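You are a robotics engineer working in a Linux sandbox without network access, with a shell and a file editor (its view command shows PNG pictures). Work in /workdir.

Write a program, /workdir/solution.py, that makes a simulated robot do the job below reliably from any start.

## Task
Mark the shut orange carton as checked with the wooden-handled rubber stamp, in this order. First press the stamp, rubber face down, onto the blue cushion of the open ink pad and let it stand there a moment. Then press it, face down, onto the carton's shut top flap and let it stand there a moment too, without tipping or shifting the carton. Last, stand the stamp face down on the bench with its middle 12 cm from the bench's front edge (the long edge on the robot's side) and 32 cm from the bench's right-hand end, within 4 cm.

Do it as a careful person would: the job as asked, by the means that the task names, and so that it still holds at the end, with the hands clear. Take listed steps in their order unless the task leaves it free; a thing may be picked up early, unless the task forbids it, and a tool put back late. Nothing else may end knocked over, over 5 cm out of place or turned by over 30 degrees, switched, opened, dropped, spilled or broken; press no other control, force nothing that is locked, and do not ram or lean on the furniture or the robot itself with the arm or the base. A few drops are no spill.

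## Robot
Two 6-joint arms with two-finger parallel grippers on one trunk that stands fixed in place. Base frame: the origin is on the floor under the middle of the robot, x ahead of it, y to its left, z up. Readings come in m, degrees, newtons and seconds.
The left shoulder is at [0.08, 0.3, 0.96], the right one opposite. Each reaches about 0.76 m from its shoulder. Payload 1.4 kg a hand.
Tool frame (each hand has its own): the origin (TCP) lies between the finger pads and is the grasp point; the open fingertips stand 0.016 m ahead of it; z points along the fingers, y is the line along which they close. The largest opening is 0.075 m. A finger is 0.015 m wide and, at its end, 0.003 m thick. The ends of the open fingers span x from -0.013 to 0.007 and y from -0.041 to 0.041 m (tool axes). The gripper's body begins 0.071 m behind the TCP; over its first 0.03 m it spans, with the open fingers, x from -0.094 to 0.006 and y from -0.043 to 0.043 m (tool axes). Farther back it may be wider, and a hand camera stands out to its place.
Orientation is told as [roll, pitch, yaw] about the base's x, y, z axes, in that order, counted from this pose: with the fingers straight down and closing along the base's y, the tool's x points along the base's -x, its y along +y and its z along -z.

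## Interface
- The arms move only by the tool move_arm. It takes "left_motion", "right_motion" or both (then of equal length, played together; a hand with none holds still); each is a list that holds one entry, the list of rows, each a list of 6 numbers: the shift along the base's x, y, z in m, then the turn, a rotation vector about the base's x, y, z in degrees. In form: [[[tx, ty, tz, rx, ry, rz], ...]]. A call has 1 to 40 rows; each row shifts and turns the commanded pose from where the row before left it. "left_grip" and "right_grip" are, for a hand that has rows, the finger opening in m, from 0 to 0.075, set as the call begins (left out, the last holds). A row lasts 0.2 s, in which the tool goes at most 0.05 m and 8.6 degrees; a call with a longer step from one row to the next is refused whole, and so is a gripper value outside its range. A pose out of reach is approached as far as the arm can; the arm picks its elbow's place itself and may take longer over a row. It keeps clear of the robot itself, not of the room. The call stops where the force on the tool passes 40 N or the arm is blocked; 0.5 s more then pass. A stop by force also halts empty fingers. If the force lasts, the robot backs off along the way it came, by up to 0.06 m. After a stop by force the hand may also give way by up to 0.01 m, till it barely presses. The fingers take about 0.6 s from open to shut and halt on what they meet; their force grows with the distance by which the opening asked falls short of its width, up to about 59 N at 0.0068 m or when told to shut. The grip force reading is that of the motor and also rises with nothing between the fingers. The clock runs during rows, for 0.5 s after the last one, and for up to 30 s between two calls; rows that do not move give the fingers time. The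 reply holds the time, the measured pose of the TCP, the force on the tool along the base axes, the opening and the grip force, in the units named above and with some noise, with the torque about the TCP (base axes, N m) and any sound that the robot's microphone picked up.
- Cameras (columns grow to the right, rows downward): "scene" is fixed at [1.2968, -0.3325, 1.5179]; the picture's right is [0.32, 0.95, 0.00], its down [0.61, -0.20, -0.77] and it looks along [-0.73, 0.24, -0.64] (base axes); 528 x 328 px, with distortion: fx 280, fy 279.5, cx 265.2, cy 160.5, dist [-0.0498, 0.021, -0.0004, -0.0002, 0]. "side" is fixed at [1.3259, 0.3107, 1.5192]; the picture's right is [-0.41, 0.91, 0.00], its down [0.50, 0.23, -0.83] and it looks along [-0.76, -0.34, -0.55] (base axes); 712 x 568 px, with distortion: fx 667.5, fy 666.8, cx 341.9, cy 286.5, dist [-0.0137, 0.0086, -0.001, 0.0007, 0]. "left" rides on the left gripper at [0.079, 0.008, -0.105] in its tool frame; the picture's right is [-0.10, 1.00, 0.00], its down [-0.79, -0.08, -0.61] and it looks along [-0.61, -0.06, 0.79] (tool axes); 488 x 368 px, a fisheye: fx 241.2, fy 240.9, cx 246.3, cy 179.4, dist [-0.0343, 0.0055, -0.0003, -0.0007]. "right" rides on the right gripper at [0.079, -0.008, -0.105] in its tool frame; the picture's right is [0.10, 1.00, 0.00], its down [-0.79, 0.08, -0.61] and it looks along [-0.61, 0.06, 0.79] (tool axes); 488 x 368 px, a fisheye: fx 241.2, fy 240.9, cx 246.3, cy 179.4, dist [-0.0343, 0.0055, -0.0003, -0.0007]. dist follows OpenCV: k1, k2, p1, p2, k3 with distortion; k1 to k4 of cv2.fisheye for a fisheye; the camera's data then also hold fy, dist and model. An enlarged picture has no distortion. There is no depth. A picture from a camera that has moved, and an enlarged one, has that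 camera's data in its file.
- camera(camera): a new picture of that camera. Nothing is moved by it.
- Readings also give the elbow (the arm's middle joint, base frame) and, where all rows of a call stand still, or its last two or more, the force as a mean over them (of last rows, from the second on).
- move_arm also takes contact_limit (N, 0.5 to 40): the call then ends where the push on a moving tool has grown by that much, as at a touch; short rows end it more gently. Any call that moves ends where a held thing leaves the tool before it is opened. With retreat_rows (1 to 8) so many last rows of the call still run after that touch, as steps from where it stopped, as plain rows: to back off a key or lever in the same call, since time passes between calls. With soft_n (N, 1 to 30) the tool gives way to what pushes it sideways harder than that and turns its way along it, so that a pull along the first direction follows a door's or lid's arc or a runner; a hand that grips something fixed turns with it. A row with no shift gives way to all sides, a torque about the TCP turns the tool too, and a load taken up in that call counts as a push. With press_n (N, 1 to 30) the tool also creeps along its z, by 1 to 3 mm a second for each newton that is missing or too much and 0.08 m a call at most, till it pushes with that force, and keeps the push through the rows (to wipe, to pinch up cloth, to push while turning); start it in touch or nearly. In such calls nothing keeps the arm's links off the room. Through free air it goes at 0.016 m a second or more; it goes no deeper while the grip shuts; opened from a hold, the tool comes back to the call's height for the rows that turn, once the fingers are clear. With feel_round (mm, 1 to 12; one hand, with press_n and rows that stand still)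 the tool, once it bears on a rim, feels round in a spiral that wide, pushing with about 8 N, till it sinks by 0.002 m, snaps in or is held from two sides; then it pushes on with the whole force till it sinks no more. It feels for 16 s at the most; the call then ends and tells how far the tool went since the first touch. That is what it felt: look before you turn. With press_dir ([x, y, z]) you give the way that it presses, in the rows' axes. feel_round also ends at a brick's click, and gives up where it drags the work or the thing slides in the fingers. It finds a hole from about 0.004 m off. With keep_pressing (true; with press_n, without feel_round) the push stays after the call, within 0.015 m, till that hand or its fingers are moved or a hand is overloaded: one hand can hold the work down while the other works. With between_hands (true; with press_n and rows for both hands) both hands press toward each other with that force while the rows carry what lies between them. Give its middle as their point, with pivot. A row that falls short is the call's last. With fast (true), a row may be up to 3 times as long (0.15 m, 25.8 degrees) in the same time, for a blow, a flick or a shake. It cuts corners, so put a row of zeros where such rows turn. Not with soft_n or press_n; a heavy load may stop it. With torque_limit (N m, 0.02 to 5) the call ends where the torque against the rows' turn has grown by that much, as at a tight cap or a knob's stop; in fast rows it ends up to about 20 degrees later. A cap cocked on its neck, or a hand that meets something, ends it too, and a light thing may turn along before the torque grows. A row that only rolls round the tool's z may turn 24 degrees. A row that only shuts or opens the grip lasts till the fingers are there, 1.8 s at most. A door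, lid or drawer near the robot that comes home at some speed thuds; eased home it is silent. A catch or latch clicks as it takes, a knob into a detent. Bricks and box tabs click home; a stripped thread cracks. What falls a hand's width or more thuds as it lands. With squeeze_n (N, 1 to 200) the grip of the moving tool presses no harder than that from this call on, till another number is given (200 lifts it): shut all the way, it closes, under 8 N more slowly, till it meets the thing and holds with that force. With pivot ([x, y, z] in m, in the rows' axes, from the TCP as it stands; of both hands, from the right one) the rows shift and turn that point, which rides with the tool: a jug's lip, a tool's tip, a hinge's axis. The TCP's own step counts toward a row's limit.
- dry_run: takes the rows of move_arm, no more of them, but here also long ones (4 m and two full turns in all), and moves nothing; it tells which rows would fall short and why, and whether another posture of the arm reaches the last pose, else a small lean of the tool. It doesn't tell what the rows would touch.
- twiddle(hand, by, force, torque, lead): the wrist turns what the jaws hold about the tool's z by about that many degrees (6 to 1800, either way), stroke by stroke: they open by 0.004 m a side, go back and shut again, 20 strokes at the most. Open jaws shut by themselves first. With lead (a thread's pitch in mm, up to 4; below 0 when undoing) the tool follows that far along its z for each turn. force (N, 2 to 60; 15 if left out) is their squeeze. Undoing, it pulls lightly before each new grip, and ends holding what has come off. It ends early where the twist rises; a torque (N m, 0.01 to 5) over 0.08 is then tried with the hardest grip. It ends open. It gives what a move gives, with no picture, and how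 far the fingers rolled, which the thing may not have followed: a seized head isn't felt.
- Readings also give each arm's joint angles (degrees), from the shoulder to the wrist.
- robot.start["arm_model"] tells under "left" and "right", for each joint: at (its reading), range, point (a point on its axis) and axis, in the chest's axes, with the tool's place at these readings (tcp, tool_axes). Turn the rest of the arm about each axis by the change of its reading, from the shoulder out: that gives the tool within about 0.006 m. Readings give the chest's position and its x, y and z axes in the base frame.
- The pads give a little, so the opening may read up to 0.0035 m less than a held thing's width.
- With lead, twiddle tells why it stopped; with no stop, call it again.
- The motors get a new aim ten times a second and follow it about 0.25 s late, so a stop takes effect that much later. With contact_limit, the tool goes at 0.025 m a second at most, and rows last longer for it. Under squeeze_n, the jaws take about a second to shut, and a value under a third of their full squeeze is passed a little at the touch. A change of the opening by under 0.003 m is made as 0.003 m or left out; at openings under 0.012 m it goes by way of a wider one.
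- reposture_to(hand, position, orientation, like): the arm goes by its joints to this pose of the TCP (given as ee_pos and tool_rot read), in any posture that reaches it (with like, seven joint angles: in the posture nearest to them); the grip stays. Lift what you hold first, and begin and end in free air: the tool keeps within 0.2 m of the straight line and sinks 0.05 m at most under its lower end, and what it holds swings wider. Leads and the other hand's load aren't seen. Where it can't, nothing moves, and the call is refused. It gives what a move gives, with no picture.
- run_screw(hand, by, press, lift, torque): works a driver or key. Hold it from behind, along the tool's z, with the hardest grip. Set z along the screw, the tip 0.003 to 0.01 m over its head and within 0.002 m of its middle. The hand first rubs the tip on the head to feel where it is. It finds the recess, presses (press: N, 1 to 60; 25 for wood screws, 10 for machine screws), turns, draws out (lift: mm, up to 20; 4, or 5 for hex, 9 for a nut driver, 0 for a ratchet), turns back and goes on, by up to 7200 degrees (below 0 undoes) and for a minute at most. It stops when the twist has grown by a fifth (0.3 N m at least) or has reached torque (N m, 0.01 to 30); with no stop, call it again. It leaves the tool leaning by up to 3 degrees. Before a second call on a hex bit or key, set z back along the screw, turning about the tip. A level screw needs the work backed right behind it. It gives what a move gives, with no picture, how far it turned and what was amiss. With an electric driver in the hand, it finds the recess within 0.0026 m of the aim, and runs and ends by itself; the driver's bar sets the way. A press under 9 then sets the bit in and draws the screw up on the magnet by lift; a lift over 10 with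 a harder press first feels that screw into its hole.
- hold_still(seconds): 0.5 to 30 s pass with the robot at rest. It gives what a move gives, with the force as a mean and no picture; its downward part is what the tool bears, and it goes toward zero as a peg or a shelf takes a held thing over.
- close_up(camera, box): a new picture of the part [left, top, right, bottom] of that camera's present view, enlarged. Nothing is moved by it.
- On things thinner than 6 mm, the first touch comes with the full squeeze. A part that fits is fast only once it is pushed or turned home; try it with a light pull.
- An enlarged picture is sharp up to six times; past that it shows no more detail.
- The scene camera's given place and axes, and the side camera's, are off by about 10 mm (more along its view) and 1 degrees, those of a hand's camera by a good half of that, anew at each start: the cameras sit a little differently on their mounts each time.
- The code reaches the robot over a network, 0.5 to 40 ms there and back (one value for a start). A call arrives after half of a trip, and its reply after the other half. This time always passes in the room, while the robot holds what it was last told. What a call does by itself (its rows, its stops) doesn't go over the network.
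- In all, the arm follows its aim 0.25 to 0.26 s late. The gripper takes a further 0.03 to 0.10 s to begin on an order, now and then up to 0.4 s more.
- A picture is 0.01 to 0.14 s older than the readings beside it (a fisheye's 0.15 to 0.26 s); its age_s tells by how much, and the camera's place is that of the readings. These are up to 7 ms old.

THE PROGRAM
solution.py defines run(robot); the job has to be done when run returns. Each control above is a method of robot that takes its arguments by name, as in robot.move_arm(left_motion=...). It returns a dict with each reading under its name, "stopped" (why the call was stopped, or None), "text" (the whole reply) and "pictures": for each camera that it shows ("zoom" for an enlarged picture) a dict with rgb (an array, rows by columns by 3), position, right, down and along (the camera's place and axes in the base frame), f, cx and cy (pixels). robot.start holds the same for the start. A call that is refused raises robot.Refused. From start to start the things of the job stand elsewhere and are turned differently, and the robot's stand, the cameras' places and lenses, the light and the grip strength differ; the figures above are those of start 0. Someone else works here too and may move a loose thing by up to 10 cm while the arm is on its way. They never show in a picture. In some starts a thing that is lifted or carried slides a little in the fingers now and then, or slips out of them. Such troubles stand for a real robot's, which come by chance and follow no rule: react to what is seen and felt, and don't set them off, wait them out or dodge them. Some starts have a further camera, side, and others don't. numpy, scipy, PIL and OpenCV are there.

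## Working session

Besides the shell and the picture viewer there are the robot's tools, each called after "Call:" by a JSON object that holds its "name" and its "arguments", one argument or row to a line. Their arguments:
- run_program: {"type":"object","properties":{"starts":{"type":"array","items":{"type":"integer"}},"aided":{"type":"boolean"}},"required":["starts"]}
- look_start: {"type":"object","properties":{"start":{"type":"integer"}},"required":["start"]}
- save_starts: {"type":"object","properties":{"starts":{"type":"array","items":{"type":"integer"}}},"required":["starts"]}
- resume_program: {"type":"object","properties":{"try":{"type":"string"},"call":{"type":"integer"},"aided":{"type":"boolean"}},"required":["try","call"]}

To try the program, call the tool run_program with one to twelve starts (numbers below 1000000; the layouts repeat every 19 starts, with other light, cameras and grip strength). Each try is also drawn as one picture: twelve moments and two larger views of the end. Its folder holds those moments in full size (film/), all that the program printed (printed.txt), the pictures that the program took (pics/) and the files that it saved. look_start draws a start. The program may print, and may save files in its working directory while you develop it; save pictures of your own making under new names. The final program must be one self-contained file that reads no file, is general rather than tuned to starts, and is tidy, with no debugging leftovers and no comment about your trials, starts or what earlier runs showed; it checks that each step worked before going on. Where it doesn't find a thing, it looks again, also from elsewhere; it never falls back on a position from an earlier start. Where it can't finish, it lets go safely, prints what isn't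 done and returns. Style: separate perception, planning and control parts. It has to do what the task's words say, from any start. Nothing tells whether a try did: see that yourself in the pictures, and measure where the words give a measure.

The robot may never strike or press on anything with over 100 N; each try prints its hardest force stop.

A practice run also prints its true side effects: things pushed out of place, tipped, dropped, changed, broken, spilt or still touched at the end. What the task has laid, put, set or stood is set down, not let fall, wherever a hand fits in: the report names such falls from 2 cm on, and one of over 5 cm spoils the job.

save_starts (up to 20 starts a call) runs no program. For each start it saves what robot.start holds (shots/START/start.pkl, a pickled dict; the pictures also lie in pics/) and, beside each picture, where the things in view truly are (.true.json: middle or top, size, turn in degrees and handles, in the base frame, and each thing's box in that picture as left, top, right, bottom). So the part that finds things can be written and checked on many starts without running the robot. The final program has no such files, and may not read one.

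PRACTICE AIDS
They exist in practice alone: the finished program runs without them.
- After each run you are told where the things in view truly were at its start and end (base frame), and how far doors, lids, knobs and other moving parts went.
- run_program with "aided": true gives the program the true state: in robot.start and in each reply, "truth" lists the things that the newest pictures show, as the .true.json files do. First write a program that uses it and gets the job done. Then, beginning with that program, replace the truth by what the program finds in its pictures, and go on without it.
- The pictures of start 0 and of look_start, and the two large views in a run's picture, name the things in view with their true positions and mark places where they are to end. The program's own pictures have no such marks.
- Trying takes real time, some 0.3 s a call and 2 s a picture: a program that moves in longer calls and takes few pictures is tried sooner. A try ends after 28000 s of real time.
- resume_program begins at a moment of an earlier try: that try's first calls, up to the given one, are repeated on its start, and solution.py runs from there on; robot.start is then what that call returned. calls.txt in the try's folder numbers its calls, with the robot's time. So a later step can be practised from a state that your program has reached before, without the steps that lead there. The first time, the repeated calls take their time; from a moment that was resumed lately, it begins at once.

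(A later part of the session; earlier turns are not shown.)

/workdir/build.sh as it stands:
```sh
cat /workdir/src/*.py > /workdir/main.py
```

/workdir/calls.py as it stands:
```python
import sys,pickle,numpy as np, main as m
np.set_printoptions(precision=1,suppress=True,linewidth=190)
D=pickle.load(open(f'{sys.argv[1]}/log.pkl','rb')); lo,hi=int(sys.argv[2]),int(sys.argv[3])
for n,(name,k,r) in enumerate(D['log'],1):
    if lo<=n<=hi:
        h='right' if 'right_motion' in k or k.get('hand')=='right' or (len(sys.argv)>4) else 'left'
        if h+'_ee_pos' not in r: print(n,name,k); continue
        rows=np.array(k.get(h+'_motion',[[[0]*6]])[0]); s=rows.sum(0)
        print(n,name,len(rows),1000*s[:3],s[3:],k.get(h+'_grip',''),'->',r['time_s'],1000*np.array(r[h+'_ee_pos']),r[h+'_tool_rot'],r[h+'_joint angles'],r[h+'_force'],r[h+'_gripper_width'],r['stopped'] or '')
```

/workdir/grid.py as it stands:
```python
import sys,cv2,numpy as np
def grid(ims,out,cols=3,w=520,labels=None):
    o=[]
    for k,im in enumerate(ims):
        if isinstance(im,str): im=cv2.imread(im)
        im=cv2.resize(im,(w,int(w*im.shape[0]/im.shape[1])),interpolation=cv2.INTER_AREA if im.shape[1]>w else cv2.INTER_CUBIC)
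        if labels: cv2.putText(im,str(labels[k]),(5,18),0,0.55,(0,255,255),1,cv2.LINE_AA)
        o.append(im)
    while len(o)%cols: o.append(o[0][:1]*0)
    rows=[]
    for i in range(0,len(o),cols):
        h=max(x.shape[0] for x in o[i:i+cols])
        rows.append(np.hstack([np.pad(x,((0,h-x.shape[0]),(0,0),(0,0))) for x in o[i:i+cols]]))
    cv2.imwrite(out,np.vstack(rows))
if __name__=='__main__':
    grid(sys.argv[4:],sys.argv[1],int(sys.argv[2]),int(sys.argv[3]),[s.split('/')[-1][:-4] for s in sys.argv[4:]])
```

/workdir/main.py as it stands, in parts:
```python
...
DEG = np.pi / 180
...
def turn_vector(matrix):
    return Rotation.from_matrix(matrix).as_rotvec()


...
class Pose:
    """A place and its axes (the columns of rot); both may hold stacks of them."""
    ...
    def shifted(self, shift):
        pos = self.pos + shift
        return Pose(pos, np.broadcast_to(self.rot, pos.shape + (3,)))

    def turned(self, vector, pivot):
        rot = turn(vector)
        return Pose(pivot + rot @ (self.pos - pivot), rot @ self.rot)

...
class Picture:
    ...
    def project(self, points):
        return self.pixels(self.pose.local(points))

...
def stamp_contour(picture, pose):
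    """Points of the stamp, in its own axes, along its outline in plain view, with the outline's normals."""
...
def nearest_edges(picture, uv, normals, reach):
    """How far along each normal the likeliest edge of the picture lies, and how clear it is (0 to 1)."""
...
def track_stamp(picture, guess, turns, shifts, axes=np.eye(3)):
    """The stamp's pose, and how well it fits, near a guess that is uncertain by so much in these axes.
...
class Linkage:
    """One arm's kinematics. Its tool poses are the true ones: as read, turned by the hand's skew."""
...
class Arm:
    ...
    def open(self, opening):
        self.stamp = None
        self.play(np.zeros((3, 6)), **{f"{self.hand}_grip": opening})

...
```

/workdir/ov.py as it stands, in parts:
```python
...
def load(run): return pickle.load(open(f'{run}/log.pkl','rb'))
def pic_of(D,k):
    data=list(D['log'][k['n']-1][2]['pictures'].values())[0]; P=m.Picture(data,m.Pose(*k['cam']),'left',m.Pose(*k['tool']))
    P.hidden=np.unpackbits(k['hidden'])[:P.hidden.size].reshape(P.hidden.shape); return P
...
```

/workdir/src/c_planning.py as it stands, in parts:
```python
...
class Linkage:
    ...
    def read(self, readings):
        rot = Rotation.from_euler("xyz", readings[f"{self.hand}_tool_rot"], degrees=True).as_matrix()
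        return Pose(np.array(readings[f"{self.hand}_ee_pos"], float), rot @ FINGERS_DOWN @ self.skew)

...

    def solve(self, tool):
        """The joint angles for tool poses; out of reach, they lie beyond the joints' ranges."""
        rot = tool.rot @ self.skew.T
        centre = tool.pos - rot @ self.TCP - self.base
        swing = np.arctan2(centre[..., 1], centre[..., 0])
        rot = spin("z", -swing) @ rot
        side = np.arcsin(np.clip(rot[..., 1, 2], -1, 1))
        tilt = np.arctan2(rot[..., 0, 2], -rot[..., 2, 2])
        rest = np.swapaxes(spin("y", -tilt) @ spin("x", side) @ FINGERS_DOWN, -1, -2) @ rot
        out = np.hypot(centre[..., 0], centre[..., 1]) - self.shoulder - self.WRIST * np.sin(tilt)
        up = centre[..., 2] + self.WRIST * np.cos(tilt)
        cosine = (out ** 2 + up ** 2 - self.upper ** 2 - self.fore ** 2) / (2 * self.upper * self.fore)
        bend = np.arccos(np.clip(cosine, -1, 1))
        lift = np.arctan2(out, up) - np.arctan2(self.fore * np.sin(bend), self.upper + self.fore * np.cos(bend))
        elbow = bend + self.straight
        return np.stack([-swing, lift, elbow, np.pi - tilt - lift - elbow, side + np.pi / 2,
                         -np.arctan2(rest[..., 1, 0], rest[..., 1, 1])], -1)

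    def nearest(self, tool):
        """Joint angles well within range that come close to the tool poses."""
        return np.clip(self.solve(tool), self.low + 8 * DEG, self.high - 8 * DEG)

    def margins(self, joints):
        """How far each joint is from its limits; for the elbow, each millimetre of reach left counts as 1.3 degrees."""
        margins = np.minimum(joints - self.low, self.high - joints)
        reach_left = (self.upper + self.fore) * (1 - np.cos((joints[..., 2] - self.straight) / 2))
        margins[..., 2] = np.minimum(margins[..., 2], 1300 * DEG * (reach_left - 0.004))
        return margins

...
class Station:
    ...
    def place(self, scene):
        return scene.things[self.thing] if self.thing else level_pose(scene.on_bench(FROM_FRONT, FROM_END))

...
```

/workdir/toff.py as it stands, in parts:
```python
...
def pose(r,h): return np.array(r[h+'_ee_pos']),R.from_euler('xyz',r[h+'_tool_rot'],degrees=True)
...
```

```bash
cd /workdir && head -75 runs/014_start55/trace.txt | cut -c1-230; for r in 45 51 48; do grep -n -A3 "shut" runs/014_start$r/trace.txt | grep -B3 "placing ('stand" | head -4 | cut -c1-200; done
```

```text
[  3   5.6] mount [-4.6  2.   1.4]
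[  8  16.0] mount [-0.3 -2.2 -5.3]
[ 22  37.3] survey h 0.756 corner [ 265.6 -316.7] 0.0 {'stamp': (array([619.3, 195.4]), 14, 0), 'ink pad': (array([598.4,  48.5]), 35, 0), 'carton': (array([ 454.6, -157.7]), 1, 0)} [array([-1.4, -0.3,  0.6]), array([-0.4, -2.3, -
[ 22  37.3] grasp ('left tilt 50 q [  5.  47.  89.  -1.  66. -20.]', 2.1)
[ 24  52.5]   track stamp d [-5.  -7.   2.6] rot [-0.1 -0.9  4.9] lean 0.9 sc 0.66 | vs truth [ 1.6 -2.5 -1.3] yaw 3 truetilt 0 knob [ 31.5 -12.3  42. ]
[ 26  55.0]   track stamp d [2.6 3.  0.1] rot [ 0.2 -0.5  0.5] lean 0.6 sc 0.56 | vs truth [ 3.5  0.4 -1.2] yaw 3 truetilt 0 knob [ 7.3  4.4 57.9]
[ 28  59.7]   track stamp NONE 0.52
[ 28  59.7] Setback: the stamp isn't where it was.
[ 43  89.7] survey h 0.7559 corner [ 265.6 -316.7] 0.0 {'stamp': (array([619.1, 194.3]), 14, 0), 'ink pad': (array([597.9,  47.6]), 35, 0), 'carton': (array([ 453.4, -158.2]), 90, 0)} [array([-1.5, -0.5,  0.7]), array([-0.5, -2.3,
[ 43  89.7] grasp ('left tilt 50 q [  6.  46.  91.  -3.  71. -16.]', 2.1)
[ 45 104.3]   track stamp d [-4.3 -6.3  2.2] rot [-0.6 -1.2  2.8] lean 1.4 sc 0.69 | vs truth [ 2.  -2.7 -1.9] yaw 1 truetilt 0 knob [ 34.3 -10.8  41.5]
[ 47 106.5]   track stamp d [3.5 2.4 2.5] rot [-0.5 -1.1 -0.8] lean 1.2 sc 0.59 | vs truth [4.2 0.3 0.6] yaw 0 truetilt 0 knob [ 4.1  5.8 58.1]
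[ 51 112.7]   track stamp d [-0.7 -4.3 -2.6] rot [ 0.  -0.1  1.1] lean 0.1 sc 0.61 | vs truth [ 2.9 -3.9 -2. ] yaw 1 truetilt 0 knob [-9.  -2.4  3.8]
[ 55 121.5]   shut 0.0298 36.9 knob in tool [-5.  -0.2  0.9]
[ 57 123.1]   track stamp d [ 1.4 -0.4  0.4] rot [ 0.9 -0.9  0.2] lean 1.3 sc 0.68 | vs truth [ 3.7 -3.5 -0.8] yaw 2 truetilt 2 knob [-6.3 -1.   1.4]
[ 57 123.1] placing ('ink the s', array([59.8,  4.8, 77. ]), 'left tilt 50 q [27. 48. 84. -1. 99. 11.]', 1.9)
[ 59 127.8]   track stamp d [ 5.4  1.8 -4.2] rot [ 1.7 -4.9 -1.6] lean 4.5 sc 0.66 | vs truth [ 4.5 -2.9 -0.7] yaw 0 truetilt 5 knob [-3.  -0.9  4.3]
[ 59 127.8]   track ink pad d [-1.7 -2.9  2.9] rot [-0.  -0.4  1.4] lean 0.4 sc 1.0 | vs truth [ 4.2 -0.4 -1.2] yaw 1 truetilt None
[ 61 130.9]   track stamp d [ 0.6 -0.4 -0.1] rot [-0.5 -1.7  0.8] lean 1.4 sc 0.68 | vs truth [ 4.4  0.2 -1.6] yaw 1 truetilt 1 knob [-2.  -1.   3.5]
[ 61 130.9]   track ink pad d [ 1.3  0.8 -2.3] rot [ 0.  -1.2  0.4] lean 1.2 sc 1.0 | vs truth [ 5.5  0.5 -3.5] yaw 1 truetilt None
[ 66 138.2]   bears True from [598.4  45.2 774.6] lean 0.1 moved [-2.7  1.7 -3.1] [-4.1, 1.4, 3.7]
[ 68 142.6]   wait F [-0.9, 0.1, 8.1] tcp [591.6  48.7 833.5] w 0.0301
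[ 71 148.8]   wait F [0.73, -0.58, 0.69] tcp [592.9  47.8 836. ] w 0.052
[ 72 148.8]   track stamp d [ 1.  -0.3 -0. ] rot [ 0.5 -0.6  0.1] lean 0.8 sc 0.7 | vs truth [ 4.1 -1.  -1.6] yaw 1 truetilt 0 knob [-2.3 -1.3  3.7]
[ 72 148.8] grasp ('left tilt 50 q [26. 47. 85. -2. 93.  5.]', 4.8)
[ 76 156.0]   track stamp d [-0.5  1.3  0.6] rot [-0.6 -1.5 -1. ] lean 1.6 sc 0.73 | vs truth [ 2.3  0.5 -0.9] yaw 0 truetilt 0 knob [34.6  3.3 40.7]
[ 78 158.1]   track stamp d [ 1.7 -2.6 -0.1] rot [ 0.2 -0.2 -0.1] lean 0.2 sc 0.7 | vs truth [ 3.3 -2.  -1.1] yaw 0 truetilt 0 knob [ 5.4 -3.2 61.3]
[ 80 160.9]   track stamp d [ 2.6  0.6 -1.4] rot [ 0.4 -0.4  1.2] lean 0.6 sc 0.72 | vs truth [ 5.5 -1.8 -2.5] yaw 2 truetilt 0 knob [-4.6  0.1  4. ]
[ 83 166.9]   shut 0.0294 37.4 knob in tool [-5.2  0.5  1.6]
[ 85 168.9]   track stamp d [ 0.9 -0.2 -0.5] rot [ 0.3 -1.4 -0.1] lean 1.1 sc 0.71 | vs truth [ 6.1 -2.  -0.3] yaw 2 truetilt 0 knob [-5.6 -0.7  1.5]
[ 85 168.9] placing ('stamp the', array([ 45.3, -15.8,  94.6]), 'left tilt 49 q [49. 43. 51. 38. 90.  3.]', 1.7)
[ 87 176.2]   track stamp d [-1.4  0.6  0.2] rot [ 0.5  1.  -0.7] lean 3.0 sc 0.71 | vs truth [ 1.9 -3.2  1.7] yaw 0 truetilt 2 knob [-5.5 -1.   1.2]
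[ 87 176.2]   track carton d [-3.9  2.5  8.4] rot [-2.2 -2.2 -4. ] lean 3.1 sc 0.57 | vs truth [3.1 0.6 4.5] yaw -4 truetilt 0
[ 89 178.8]   track stamp d [-0.   0.1  0. ] rot [ 0.   0.  -0.1] lean 0.8 sc 0.71 | vs truth [ 4.8 -1.9  0.5] yaw -0 truetilt 2 knob [-5.5 -1.   1.1]
[ 89 178.8]   track carton d [ 6.5 -5.6 -3.4] rot [0.3 1.8 5.2] lean 1.8 sc 0.96 | vs truth [ 3. -1.  1.] yaw 2 truetilt 0
[ 91 180.5]   track stamp d [-0.   0.1 -0. ] rot [ 0.1  0.  -0. ] lean 0.3 sc 0.7 | vs truth [ 4.1 -1.   1.3] yaw -0 truetilt 1 knob [-5.6 -1.   1.2]
[ 91 180.5]   track carton d [ 0.8 -0.3 -0. ] rot [0.2 2.  0. ] lean 2.0 sc 0.95 | vs truth [ 3.4 -1.2  1. ] yaw 2 truetilt 0
[ 97 188.6]   bears True from [ 457.8 -163.1  953.8] lean 0.3 moved [-1.1  0.2 -2.6] [-0.9, 0.8, 4.1]
[ 99 192.8]   wait F [2.07, -2.7, 9.32] tcp [ 455.  -158.6 1009. ] w 0.0298
[102 199.8]   wait F [-0.26, 0.33, -0.12] tcp [ 454.8 -158.7 1012.1] w 0.0518
[103 199.8]   track stamp d [-1.3 -0.   0.7] rot [0.5 0.5 0.5] lean 0.7 sc 0.73 | vs truth [ 3.5 -2.   1.1] yaw 0 truetilt 0 knob [-5.2 -1.1  0.7]
[103 199.8] grasp ('left tilt 50 q [49. 44. 48. 39. 91.  3.]', 0.3)
[105 205.4]   shut 0.0298 34.4 knob in tool [-5.3 -1.1  0.8]
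[107 207.9]   track stamp d [-0.9 -0.3  0. ] rot [ 0.7  0.7 -1.1] lean 6.6 sc 0.69 | vs truth [ 2.6 -1.8 -1.2] yaw -0 truetilt 5 knob [-5.6 -1.   1.2]
[107 207.9] placing ('stand the', array([38.6,  0.3, 75.6]), 'left tilt 51 q [ 37.  24. 131. -24.  74. -11.]', 0.3)
[108 214.4] SOUND heard: thud, thud
[110 215.8]   track stamp d [ 17.1 -21.6   5.3] rot [-17.9 -14.4  -0.1] lean 22.9 sc 0.63 | vs truth [ 2.6 -8.9 -1.2] yaw -1 truetilt 24 knob [-7.9 -1.1  3.5]
[112 221.4]   track stamp d [-3.2  3.9  2.9] rot [-1.4 -0.4  0.9] lean 1.1 sc 0.64 | vs truth [-1.5 -3.6 -0.9] yaw -0 truetilt 2 knob [-3.5 -1.  -2.1]
[115 226.2]   bears False from [385.6   3.8 768.2] lean 0.2 moved [-6.6  5.4 -6.2] [-1.4, 0.7, 0.3]
[119 231.3]   bears True from [384.3   4.4 760.6] lean 0.5 moved [-2.   1.2 -1.4] [1.7, -1.7, 4.2]
[122 236.4]   wait F [-1.12, 0.76, 0.35] tcp [383.    7.  818.9] w 0.0515
[123 236.4]   track stamp d [-0.2 -0.6 -0.3] rot [-1.1 -1.   0.1] lean 1.5 sc 0.67 | vs truth [-1.  -1.6 -0.4] yaw 0 truetilt 0 knob [-1.5 -2.  -2.7]
[138 263.9] few sightings 0 []
[158 300.0] few sightings 0 []
[158 300.0] Setback: can't see the carton.
[170 322.7] few sightings 0 []
[190 357.5] few sightings 0 []
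[190 357.5] Setback: can't see the carton.
[202 381.0] few sightings 0 []
[222 416.9] few sightings 0 []
[222 416.9] Setback: can't see the carton.
[234 437.9] few sightings 0 []
[254 474.1] few sightings 0 []
[254 474.1] Setback: can't see the carton.
[266 498.1] few sightings 0 []
[286 534.4] few sightings 0 []
[286 534.4] Setback: can't see the carton.
[298 556.6] few sightings 0 []
[318 590.5] few sightings 0 []
[318 590.5] Setback: can't see the carton.
[330 614.2] few sightings 0 []
[350 650.0] few sightings 0 []
[350 650.0] Setback: can't see the carton.
[362 671.9] few sightings 0 []
[382 707.3] few sightings 0 []
--
32:[ 79 145.7]   shut 0.0294 34.5 knob in tool [-7.   1.   0.3]
33-[ 81 148.4]   track stamp d [-0.8  0.   0.5] rot [ 0.7  0.5 -0.3] lean 5.1 sc 0.76 | vs truth [11.3 -1.4 -2.1] yaw -2 truetilt 4 knob [-7.7 -0.7  0.7]
34-[ 81 148.4] placing ('stand the', array([43.9,  0.2, 75.7]), 'left tilt 60 q [ 34.  31. 126. -31.  74. -10.]', 0.7)
--
47:[109 213.5]   shut 0.0296 37.4 knob in tool [-7.  -0.5  0.5]
48-[111 216.2]   track stamp d [-0.1 -2.1  0.4] rot [ 0.6  1.5 -0. ] lean 6.1 sc 0.59 | vs truth [  1.2 -11.2   6.4] yaw -1 truetilt 4 knob [-8.9 -0.9  3.2]
49-[111 216.2] placing ('stand the', array([43.5,  0.2, 76.2]), 'left tilt 56 q [ 34.  29. 129. -34.  76. -10.]', 0.4)
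--
32:[ 76 142.9]   shut 0.0296 35.7 knob in tool [-8.1 -0.4 -0.4]
33-[ 78 145.4]   track stamp d [ 0.8 -1.8  3.1] rot [-0.8 -0.7  0.2] lean 3.9 sc 0.72 | vs truth [ 0.8 -6.1  3.7] yaw -0 truetilt 4 knob [-8.4 -0.6 -0.4]
34-[ 78 145.4] placing ('stand the', array([38.7,  0.1, 75.8]), 'left tilt 47 q [ 38.  25. 128. -19.  77. -11.]', 0.3)
```

```bash
cd /workdir && python calls.py runs/014_start45 80 80; python calls.py runs/014_start51 110 110; python calls.py runs/014_start48 77 77;  python calls.py runs/014_start55 106 106; python - <<'EOF'
import pickle,numpy as np,main as m
D=pickle.load(open('runs/014_start55/log.pkl','rb'))
L=m.Linkage(D['start'],'left'); print(L.low/m.DEG,L.high/m.DEG,L.straight/m.DEG,L.upper,L.fore)
EOF
```

```text
80 move_arm 11 [-16.5  16.6 -43.9] [ 9.2  9.1 -0.1]  -> 148.4 [ 502.6 -157.9 1007.4] [-0.9, -51.2, -46.5] [45.6, 56.5, 0.0, 27.2, 45.0, 88.3, -0.6] [3.2, -2.8, 7.5] 0.0294 
110 move_arm 11 [-15.6  16.7 -44.9] [ 9.5  8.7 -0.1]  -> 216.2 [ 493.8 -160.6 1017.9] [0.7, -51.5, -43.5] [47.6, 55.7, 0.0, 26.4, 46.5, 93.9, 2.6] [-4.4, 5.2, 1.6] 0.0296 
77 move_arm 10 [-17.2  21.2 -41.9] [10.2  8.4  0.1]  -> 145.4 [ 448.1 -156.7 1014.1] [-0.6, -43.9, -45.1] [50.2, 54.8, 0.0, 24.2, 57.2, 92.9, 3.6] [0.8, -0.9, 5.6] 0.0296 
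106 move_arm 10 [-14.7  17.  -36.6] [9.9 8.6 0. ]  -> 207.9 [ 452.6 -154.7 1012.1] [-2.3, -43.7, -44.7] [49.2, 55.7, 0.0, 23.0, 57.6, 90.8, 3.2] [1.1, -1.5, 5.6] 0.0298 
[-148.          -88.           18.77745637  -88.            2.
 -118.        ] [173. 118. 175.  88. 178. 118.] 13.777456374295447 0.263991155154865 0.2522682302629485
```

```bash
cd /workdir && python ov.py 014_start55:26,28,51,72 && cat ttrack.py
```

```text
import sys,time,numpy as np,cv2, main as m
from ov import load,pic_of
np.set_printoptions(precision=1,suppress=True,linewidth=190)
rng=np.random.default_rng(0); A=np.array
for run in sys.argv[1:]:
    D=load(run); done=set()
    for k in D['marks']:
        if k['shape']!='stamp' or k['n'] in done or k['n']>110: continue
        done.add(k['n']); P=pic_of(D,k); g=m.Pose(*k['guess']); held=D['log'][k['n']-2][2]['left_gripper_width']<.04
        if not held: continue
        t0=time.time(); r=m.track_stamp(P,g,A([3,3,6])*m.DEG,[.008]*3); dt=time.time()-t0; sc=m.track_stamp.score
        if r is None: print(k['n'],'NONE',sc); continue
        out=[]; R=P.tool.rot
        for tu,sh in (([2,5,2],[.002,.001,.002]),([4,15,4],[.004,.001,.004])):
            o=''
            for i in range(6):
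                g2=r.turned(R@(rng.normal(size=3)*tu*m.DEG),r.place(m.KNOB)).shifted(R@(rng.normal(size=3)*sh))
                q=m.track_stamp(P,g2,A([4,4,4])*m.DEG,[.004,.002,.004],R); w=''
                if q is None or m.track_stamp.score<.6: q=m.track_stamp(P,g2,A([7,22,7])*m.DEG,[.006,.002,.006],R); w='w'
                if q is None: o+=' NONE'
                else: o+=' %s%.0f/%.0f(%.2f)'%(w,1000*np.linalg.norm(q.pos-r.pos),np.linalg.norm(m.turn_vector(q.rot@r.rot.T))/m.DEG,m.track_stamp.score)
            out.append(o)
        print(k['n'],int(held),'sc %.2f %.2fs'%(sc,dt),' |'.join(out))
```

View /workdir/v/a.png

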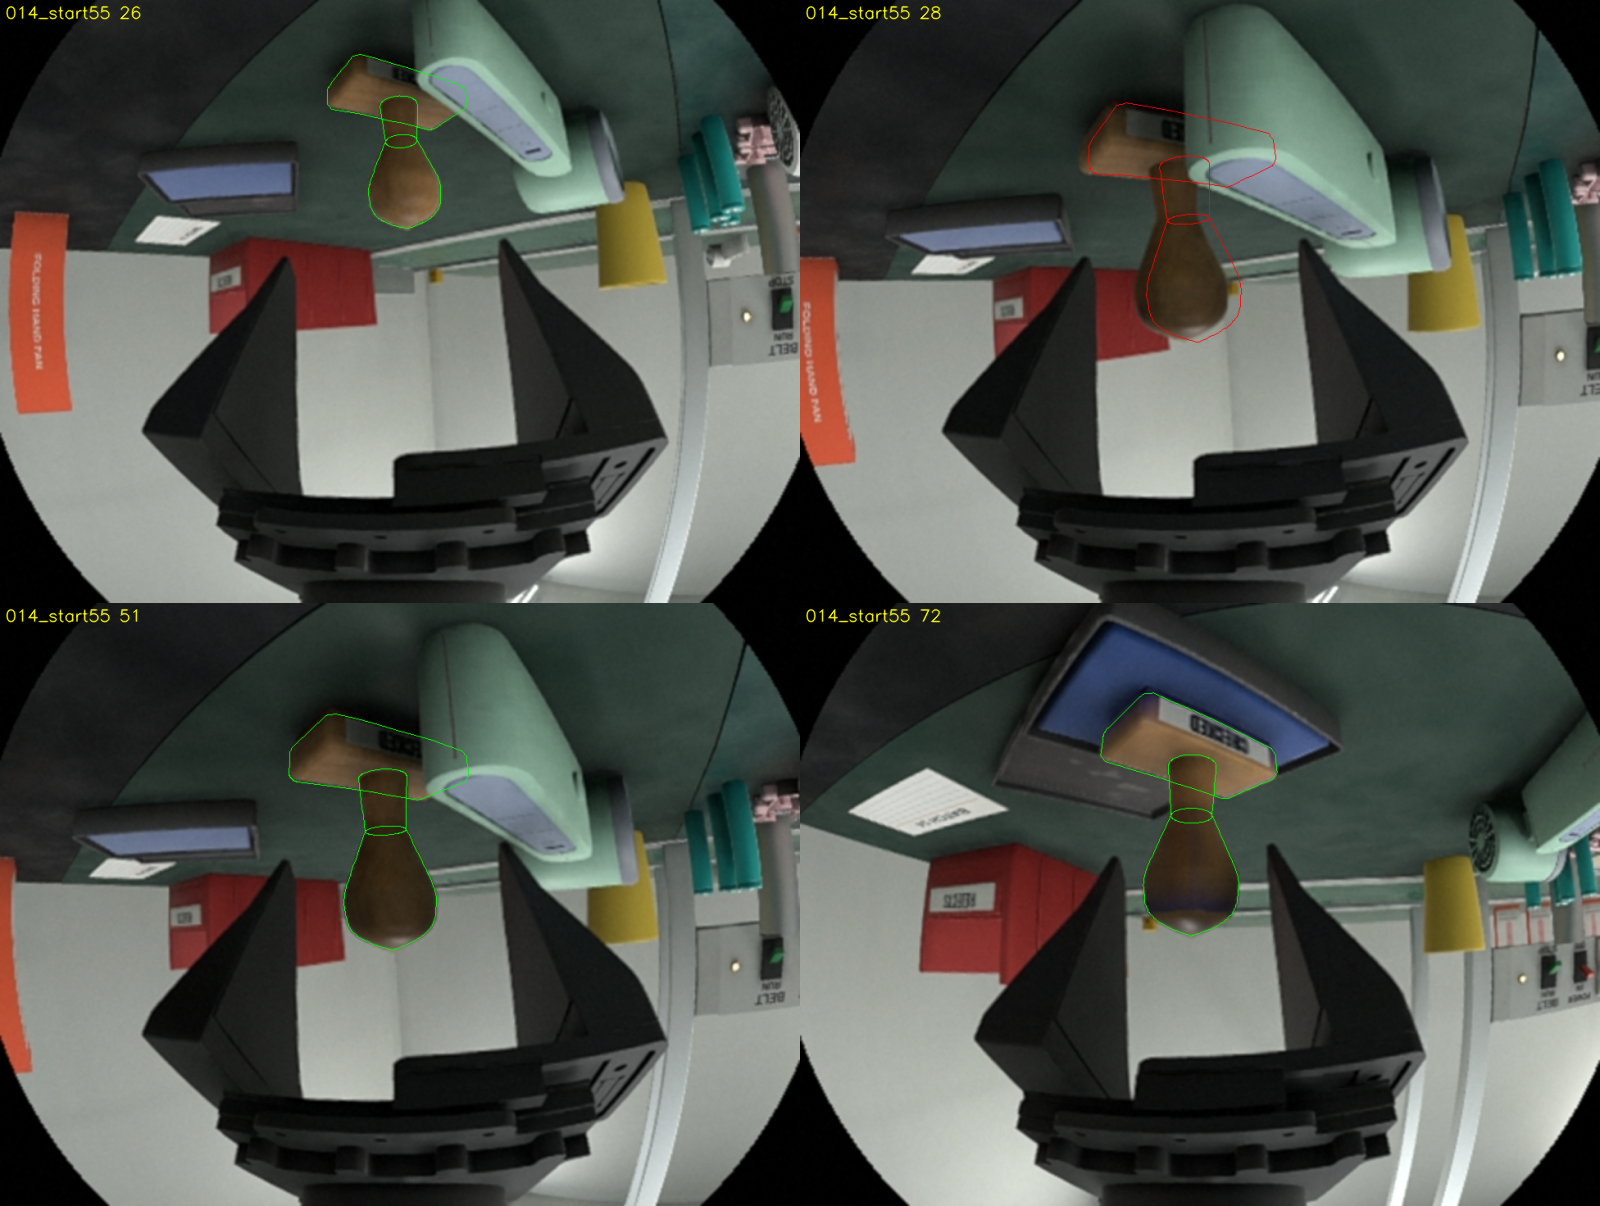

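```bash
cd /workdir && python - <<'EOF'
import re
p='src/c_planning.py'; s=open(p).read()
s=s.replace('''    def solve(self, tool):
        """The joint angles for tool poses; out of reach, they lie beyond the joints' ranges."""
''','''    def solve(self, tool, least_bend=0.0):
        """The joint angles for tool poses; out of reach, they lie beyond the joints' ranges.

        A pose that needs a straighter elbow than least_bend is drawn in on the level.
        """
''')
s=s.replace('''        cosine = (out ** 2 + up ** 2 - self.upper ** 2 - self.fore ** 2) / (2 * self.upper * self.fore)
        bend = np.arccos(np.clip(cosine, -1, 1))
''','''        squares, product = self.upper ** 2 + self.fore ** 2, 2 * self.upper * self.fore
        out = np.minimum(out, np.sqrt(np.maximum(squares + product * np.cos(least_bend) - up ** 2, 0)))
        bend = np.arccos(np.clip((out ** 2 + up ** 2 - squares) / product, -1, 1))
''')
s=s.replace('''        """Joint angles well within range that come close to the tool poses."""
        return np.clip(self.solve(tool), self.low + 8 * DEG, self.high - 8 * DEG)
''','''        """Joint angles well within range that keep the tool poses' height, and their place and turn if they can."""
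        for _ in range(5):
            joints = np.clip(self.solve(tool, 18 * DEG), self.low + 6 * DEG, self.high - 6 * DEG)
            tool = Pose(tool.pos, self.tool(joints).rot)
        return joints
''')
open(p,'w').write(s)
EOF
sh build.sh; cat > tnear.py <<'EOF'
import pickle,numpy as np,main as m
np.set_printoptions(precision=0,suppress=True,linewidth=190)
D=pickle.load(open('runs/014_start55/log.pkl','rb'))
L=m.Linkage(D['start'],'left')
rng=np.random.default_rng(0)
q=rng.uniform([-40,0,34,-85,40,-60],[70,90,150,85,140,60],(20000,6))*m.DEG
t=L.tool(q); ok=(t.pos[:,2]>.79)&(t.pos[:,2]<1.05)&(t.pos[:,0]>.3)&(t.rot[:,2,2]<-.2)&(L.margins(q).min(1)>3*m.DEG)
q=q[ok]; t=t[ok]; print(len(q))
for h in (0,.015,.03,.06):
    g=t.shifted(h*m.UP); r=L.tool(L.nearest(g)); d=1000*(r.pos-g.pos)
    ang=np.linalg.norm(m.turn_vector(r.rot@np.swapaxes(g.rot,1,2)),axis=1)/m.DEG
    print(h,'dz',np.percentile(d[:,2],[0,.1,1,50,99,100]),'dxy',np.percentile(np.linalg.norm(d[:,:2],axis=1),[50,90,99,100]),'ang',np.percentile(ang,[50,90,99,100]))
EOF
python tnear.py
cat > tfalse.py <<'EOF'
import sys,numpy as np, main as m
from ov import load,pic_of
from multiprocessing import Pool
def job(run):
    rng=np.random.default_rng(1); D=load(run); out=[]
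    for k in D['marks']:
        if k['shape']!='stamp' or k['args']==('held',) or k['n']>110 or not k['seen']: continue
        P=pic_of(D,k); t=m.Pose(*k['seen'])
        for i in range(3):
            a=rng.uniform(0,6.3); d=rng.uniform(.015,.05)
            g=t.turned(rng.normal()*.2*m.UP,t.pos).shifted(d*np.array([np.cos(a),np.sin(a),0]))
            p,sc=m.track_stamp(P,g,np.array([2,2,7])*m.DEG,[k['args'][0]]*3)
            out.append((sc,np.linalg.norm(p.place(m.KNOB)-t.place(m.KNOB)),k['args'][0]))
    return out
if __name__=='__main__':
    with Pool(8) as p: R=np.array(sum(p.map(job,sys.argv[1:]),[]))
    bad=R[R[:,1]>.006]; print(len(R),len(bad)); 
    for lo,hi in ((0,.3),(.3,.4),(.4,.45),(.45,.5),(.5,.53),(.53,.6),(.6,1)):
        b=bad[(bad[:,0]>=lo)&(bad[:,0]<hi)]; print(lo,hi,len(b),np.round(1000*np.sort(b[:,1]))[-12:])
EOF
nproc; time OMP_NUM_THREADS=1 python tfalse.py runs/013_* runs/014_start41 runs/014_start54 runs/014_start57 runs/014_start55
```

```text
3428
0 dz [-0. -0. -0.  0.  0.  0.] dxy [0. 0. 0. 0.] ang [0. 0. 2. 3.]
0.015 dz [-0. -0. -0.  0.  0.  0.] dxy [0. 0. 1. 6.] ang [0. 0. 5. 8.]
0.03 dz [-0. -0. -0.  0.  0.  0.] dxy [ 0.  0.  9. 18.] ang [ 0.  0.  9. 13.]
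0.06 dz [-0. -0. -0.  0.  0.  0.] dxy [ 0.  1. 26. 44.] ang [ 0.  1. 16. 21.]
2
210 122
0 0.3 95 [47. 47. 47. 47. 48. 49. 49. 49. 50. 51. 52. 53.]
0.3 0.4 9 [13. 28. 28. 31. 34. 34. 36. 37. 41.]
0.4 0.45 3 [ 8. 18. 25.]
0.45 0.5 4 [ 7. 19. 25. 35.]
0.5 0.53 1 [7.]
0.53 0.6 4 [ 8.  9. 10. 16.]
0.6 1 6 [6. 6. 7. 8. 8. 9.]
real	2m50.259s
user	5m17.722s
sys	0m0.856s
```

```bash
cd /workdir && cat > tfalse.py <<'EOF'
import sys,numpy as np, main as m, pickle
from ov import load,pic_of
from multiprocessing import Pool
def parts(P,pose):
    pts,nr=m.stamp_contour(P,pose)
    if len(pts)<25: return 0,0
    off,clear=m.nearest_edges(P,P.project(pose.place(pts))[0],nr,1.5); s=clear*np.exp(-.5*off**2); h=pts[:,2]>.019
    return s[h].mean() if h.any() else 0, s[~h].mean() if (~h).any() else 0
def job(run):
    rng=np.random.default_rng(1); D=load(run); out=[]
    for k in D['marks']:
        if k['shape']!='stamp' or k['args']==('held',) or k['n']>110: continue
        P=pic_of(D,k)
        t,sc=m.track_stamp(P,m.Pose(*k['guess']),np.array([2,2,7])*m.DEG,[k['args'][0]]*3)
        out.append((sc,0,*parts(P,t),k['n']))
        for i in range(2):
            a=rng.uniform(0,6.3); d=rng.uniform(.015,.04)
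            g=t.turned(rng.normal()*.2*m.UP,t.pos).shifted(d*np.array([np.cos(a),np.sin(a),0]))
            p,sc=m.track_stamp(P,g,np.array([2,2,7])*m.DEG,[k['args'][0]]*3)
            out.append((sc,np.linalg.norm(p.place(m.KNOB)-t.place(m.KNOB)),*parts(P,p),k['n']))
    return out
if __name__=='__main__':
    with Pool(2) as p: R=np.array(sum(p.map(job,sys.argv[1:]),[]))
    np.set_printoptions(precision=2,suppress=True,linewidth=200)
    good=R[R[:,1]==0]; bad=R[(R[:,1]>.008)&(R[:,0]>.35)]; bad[:,1]*=1000
    print(good[np.argsort(good[:,0])][:20]); print(bad[np.argsort(bad[:,0])])
EOF
time OMP_NUM_THREADS=1 python tfalse.py runs/013_* runs/014_start41 runs/014_start54 runs/014_start57 runs/014_start55 runs/014_start56 runs/014_start48
```

```text
[[ 0.52  0.    0.76  0.38 28.  ]
 [ 0.56  0.    0.7   0.49 26.  ]
 [ 0.58  0.    0.62  0.56 29.  ]
 [ 0.59  0.    0.7   0.53 47.  ]
 [ 0.59  0.    0.65  0.56 50.  ]
 [ 0.61  0.    0.84  0.47 51.  ]
 [ 0.62  0.    0.64  0.61 26.  ]
 [ 0.63  0.    0.7   0.58 26.  ]
 [ 0.63  0.    0.7   0.59 29.  ]
 [ 0.63  0.    0.63  0.62 28.  ]
 [ 0.64  0.    0.73  0.57 28.  ]
 [ 0.64  0.    0.69  0.61 26.  ]
 [ 0.64  0.    0.86  0.53 83.  ]
 [ 0.65  0.    0.8   0.56 28.  ]
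 [ 0.65  0.    0.72  0.61 28.  ]
 [ 0.65  0.    0.85  0.54 81.  ]
 [ 0.65  0.    0.89  0.49 71.  ]
 [ 0.66  0.    0.78  0.6  24.  ]
 [ 0.66  0.    0.88  0.57 24.  ]
 [ 0.66  0.    0.67  0.65 26.  ]]
[[  0.36  30.03   0.17   0.52  76.  ]
 [  0.38  42.93   0.13   0.55  29.  ]
 [  0.38  28.96   0.31   0.43 109.  ]
 [  0.39  24.16   0.35   0.41  78.  ]
 [  0.39  25.3    0.29   0.45 105.  ]
 [  0.41  24.77   0.3    0.48 102.  ]
 [  0.44  25.18   0.32   0.52  95.  ]
 [  0.45  14.27   0.49   0.43  80.  ]
 [  0.49  18.67   0.33   0.58  80.  ]
 [  0.51  13.96   0.49   0.53  95.  ]
 [  0.53   8.01   0.34   0.66  80.  ]
 [  0.55  29.44   0.32   0.69  74.  ]
 [  0.59   8.24   0.58   0.58  73.  ]
 [  0.6    9.4    0.49   0.66  26.  ]]
real	1m9.372s
user	2m9.407s
sys	0m0.597s
```

```bash
cd /workdir && cat > tmoved.py <<'EOF'
import sys,pickle,numpy as np
def T(r):
    t=r.get('truth') or []; return t.get('things',[]) if isinstance(t,dict) else t
for run in sys.argv[1:]:
    try: D=pickle.load(open(run+'/log.pkl','rb'))
    except Exception as e: continue
    known={}; ev=[]; held=False
    for n,(name,k,r) in enumerate([('',{},D['start'])]+D['log']):
        if 'left_gripper_width' in r and min(r['left_gripper_width'],r['right_gripper_width'])<.045: held=True
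        if not r.get('pictures'): continue
        for t in T(r):
            key=(t['name'],'centre' in t); p=np.array(t.get('centre',t.get('top',[0,0,0])))
            if held and 'stamp' in t['name']: continue
            if key in known and np.linalg.norm(known[key][0]-p)>.008: ev.append(f"{t['name']}@{known[key][1]}-{n}:{1000*np.linalg.norm(known[key][0]-p):.0f}")
            known[key]=p,n
    print(run[5:],ev[:8])
EOF
python tmoved.py runs/01* runs/00[5-9]*
```

```text
010_start15 ['trim strip@0-0:175', 'finished hand fan@0-0:175', 'fan head@0-0:175', 'battery cell@0-0:28', 'trim strip@0-3:175', 'finished hand fan@0-3:175', 'trim strip@3-3:175', 'fan head@0-3:175']
011_start15 ['trim strip@0-0:175', 'finished hand fan@0-0:175', 'fan head@0-0:175', 'battery cell@0-0:28', 'trim strip@0-3:175', 'finished hand fan@0-3:175', 'trim strip@3-3:175', 'fan head@0-3:175']
011_start2 ['trim strip@0-0:175', 'finished hand fan@0-0:175', 'fan head@0-0:175', 'trim strip@3-3:175', 'finished hand fan@3-3:175', 'trim strip@3-12:175', 'finished hand fan@3-12:175', 'trim strip@12-12:175']
012_start11 ['trim strip@0-0:175', 'finished hand fan@0-0:175', 'fan head@0-0:175', 'trim strip@3-3:175', 'finished hand fan@3-3:175', 'trim strip@3-14:175', 'finished hand fan@3-24:175', 'trim strip@24-24:175']
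012_start4 ['trim strip@0-0:175', 'finished hand fan@0-0:175', 'fan head@0-0:175', 'battery cell@0-0:28', 'trim strip@0-3:175', 'finished hand fan@0-3:175', 'trim strip@3-3:175', 'fan head@0-3:175']
012_start6 ['trim strip@0-0:175', 'finished hand fan@0-0:175', 'trim strip@0-3:175', 'finished hand fan@0-3:175', 'trim strip@24-24:175', 'finished hand fan@24-24:175', 'fan impeller@24-24:175', 'fan head@24-24:175']
013_start22 ['trim strip@0-0:175', 'finished hand fan@0-0:175', 'fan head@0-0:175', 'battery cell@0-0:28', 'trim strip@0-3:175', 'finished hand fan@0-3:175', 'fan head@0-3:175', 'trim strip@3-3:175']
013_start24 ['trim strip@0-0:175', 'finished hand fan@0-0:175', 'fan impeller@0-0:175', 'fan head@0-0:175', 'trim strip@0-3:175', 'finished hand fan@0-3:175', 'trim strip@3-3:175', 'fan impeller@0-3:175']
013_start25 ['trim strip@0-0:175', 'finished hand fan@0-0:175', 'trim strip@0-3:175', 'finished hand fan@0-3:175', 'trim strip@24-24:175', 'finished hand fan@24-24:175', 'fan head@24-24:175', 'battery cell@24-24:28']
013_start28 ['trim strip@0-0:175', 'finished hand fan@0-0:175', 'fan impeller@0-0:175', 'fan head@0-0:175', 'trim strip@0-3:175', 'finished hand fan@0-3:175', 'trim strip@24-24:175', 'finished hand fan@24-24:175']
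013_start30 ['trim strip@0-0:175', 'finished hand fan@0-0:175', 'fan head@0-0:175', 'trim strip@3-3:175', 'trim strip@3-14:175', 'trim strip@24-24:175', 'finished hand fan@24-24:175', 'trim strip@24-26:175']
013_start31 ['trim strip@0-0:175', 'finished hand fan@0-0:175', 'fan impeller@0-0:175', 'fan head@0-0:175', 'trim strip@0-3:175', 'finished hand fan@0-3:175', 'trim strip@3-3:175', 'trim strip@3-14:175']
014_start41 ['trim strip@0-0:175', 'finished hand fan@0-0:175', 'fan impeller@0-0:175', 'fan head@0-0:175', 'trim strip@0-3:175', 'finished hand fan@0-3:175', 'fan impeller@0-3:175', 'fan head@0-3:175']
014_start45 ['trim strip@0-0:175', 'finished hand fan@0-0:175', 'fan head@0-0:175', 'battery cell@0-0:28', 'trim strip@0-3:175', 'finished hand fan@0-3:175', 'trim strip@3-3:175', 'trim strip@3-12:175']
014_start48 ['trim strip@0-0:175', 'finished hand fan@0-0:175', 'fan head@0-0:175', 'battery cell@0-0:28', 'trim strip@0-3:175', 'finished hand fan@0-3:175', 'fan head@0-3:175', 'trim strip@3-3:175']
014_start51 ['trim strip@0-0:175', 'finished hand fan@0-0:175', 'fan impeller@0-0:175', 'fan head@0-0:175', 'trim strip@0-3:175', 'finished hand fan@0-3:175', 'trim strip@3-3:175', 'fan impeller@0-3:175']
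014_start54 ['trim strip@0-0:175', 'finished hand fan@0-0:175', 'fan head@0-0:175', 'battery cell@0-0:28', 'trim strip@0-3:175', 'finished hand fan@0-3:175', 'trim strip@3-3:175', 'fan head@0-3:175']
014_start55 ['trim strip@0-0:175', 'finished hand fan@0-0:175', 'fan head@0-0:175', 'battery cell@0-0:28', 'trim strip@0-3:175', 'finished hand fan@0-3:175', 'fan head@0-3:175', 'trim strip@3-3:175']
014_start56 ['trim strip@0-0:175', 'finished hand fan@0-0:175', 'fan head@0-0:175', 'battery cell@0-0:28', 'trim strip@0-3:175', 'finished hand fan@0-3:175', 'fan head@0-3:175', 'trim strip@3-3:175']
014_start57 ['trim strip@0-0:175', 'finished hand fan@0-0:175', 'fan impeller@0-0:175', 'fan head@0-0:175', 'trim strip@0-3:175', 'finished hand fan@0-3:175', 'fan impeller@0-3:175', 'fan head@0-3:175']Traceback (most recent call last):
  File "/workdir/tmoved.py", line 8, in <module>
    for n,(name,k,r) in enumerate([('',{},D['start'])]+D['log']):
                                          ~^^^^^^^^^
TypeError: list indices must be integers or slices, not str
```

```bash
cd /workdir && sed -i "s/if held and 'stamp' in t\['name'\]: continue/if (held and 'stamp' in t['name']) or sum(u['name']==t['name'] and ('centre' in u)==('centre' in t) for u in T(r))>1 or t['name'] in ('trim strip','finished hand fan','fan head','battery cell','fan impeller'): continue/" tmoved.py && python tmoved.py runs/01* 2>&1 | cut -c1-200; python - <<'EOF'
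import pickle
D=pickle.load(open('/workdir/runs/014_start55/log.pkl','rb'))
t=D['start']['truth']; t=t.get('things',t) if isinstance(t,dict) else t
for x in t: print({k:v for k,v in x.items() if k not in('box','boxes')})
EOF
```

```text
010_start15 []
011_start15 []
011_start2 []
012_start11 []
012_start4 []
012_start6 []
013_start22 []
013_start24 []
013_start25 []
013_start28 []
013_start30 []
013_start31 []
014_start41 []
014_start45 ['carton flap@81-86:280', 'fan carton@81-86:150']
014_start48 []
014_start51 ['carton flap@111-116:278', 'fan carton@111-116:148', 'carton flap@208-211:17', 'fan carton@208-211:10', 'carton flap@232-237:12']
014_start54 []
014_start55 ['carton flap@107-110:985']
014_start56 ['carton flap@77-80:1009']
014_start57 []
{'name': 'rubber stamp', 'centre': [0.612, 0.191, 0.799], 'size': [0.062, 0.032, 0.078], 'yaw': -164.0, 'tilt': 0, 'foot_top_z': [0.76, 0.838], 'handles': [[0.612, 0.191, 0.821]]}
{'name': 'ink pad', 'top': [0.592, 0.045, 0.774], 'size': [0.096, 0.058], 'yaw': -145.0}
{'name': 'carton flap', 'centre': [0.447, -0.16, 0.95], 'moves': 'turns', 'axis': [0.0, 1.0, 0.0], 'pivot': [0.482, -0.16, 0.95], 'now': -0.0, 'shut_open': [0.0, 150.0]}
{'name': 'packing bench', 'top': [0.61, 0.0, 0.76], 'size': [0.6, 0.66], 'yaw': -90.0}
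{'name': 'fan carton', 'centre': [0.45, -0.16, 0.855], 'size': [0.068, 0.064, 0.19], 'yaw': -90.0, 'tilt': 0, 'foot_top_z': [0.76, 0.95]}
{'name': 'trim strip', 'centre': [0.615, 0.24, 0.801], 'size': [0.085, 0.014, 0.002], 'yaw': 0.0, 'tilt': 3, 'foot_top_z': [0.798, 0.805]}
{'name': 'trim strip', 'centre': [0.615, 0.415, 0.801], 'size': [0.085, 0.014, 0.002], 'yaw': 0.0, 'tilt': 3, 'foot_top_z': [0.798, 0.805]}
{'name': 'finished hand fan', 'centre': [0.626, 0.24, 0.783], 'size': [0.113, 0.024, 0.04], 'yaw': 0.0, 'tilt': 3, 'foot_top_z': [0.76, 0.806]}
{'name': 'finished hand fan', 'centre': [0.626, 0.415, 0.783], 'size': [0.113, 0.024, 0.04], 'yaw': 0.0, 'tilt': 3, 'foot_top_z': [0.76, 0.806]}
{'name': 'batch card', 'centre': [0.62, -0.17, 0.76], 'size': [0.127, 0.076, 0.0], 'yaw': -90.0, 'tilt': 0, 'foot_top_z': [0.76, 0.76]}
{'name': 'fan head', 'centre': [0.714, 0.24, 0.788], 'handles': [[0.715, 0.24, 0.788]], 'moves': 'turns', 'axis': [0.06, 0.0, -1.0], 'pivot': [0.674, 0.24, 0.786], 'now': 0.0, 'shut_open': [0.0, 80.0]}
{'name': 'fan impeller', 'centre': [0.715, 0.408, 0.788], 'moves': 'turns', 'axis': [0.0, 1.0, 0.0], 'pivot': [0.715, 0.415, 0.788], 'now': 0.0, 'shut_open': [0.0, 360.0]}
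{'name': 'fan head', 'centre': [0.714, 0.415, 0.788], 'handles': [[0.715, 0.415, 0.788]], 'moves': 'turns', 'axis': [0.06, 0.0, -1.0], 'pivot': [0.674, 0.415, 0.786], 'now': 0.0, 'shut_open': [0.0, 80.0]}
{'name': 'ink pad', 'centre': [0.613, 0.015, 0.768], 'size': [0.11, 0.144, 0.016], 'yaw': -145.0, 'tilt': 0, 'foot_top_z': [0.76, 0.776]}
{'name': 'battery cell', 'centre': [0.755, 0.345, 0.792], 'size': [0.018, 0.018, 0.065], 'yaw': -90.0, 'tilt': 0, 'foot_top_z': [0.76, 0.825]}
{'name': 'battery cell', 'centre': [0.782, 0.338, 0.792], 'size': [0.018, 0.018, 0.065], 'yaw': -90.0, 'tilt': 0, 'foot_top_z': [0.76, 0.825]}
```

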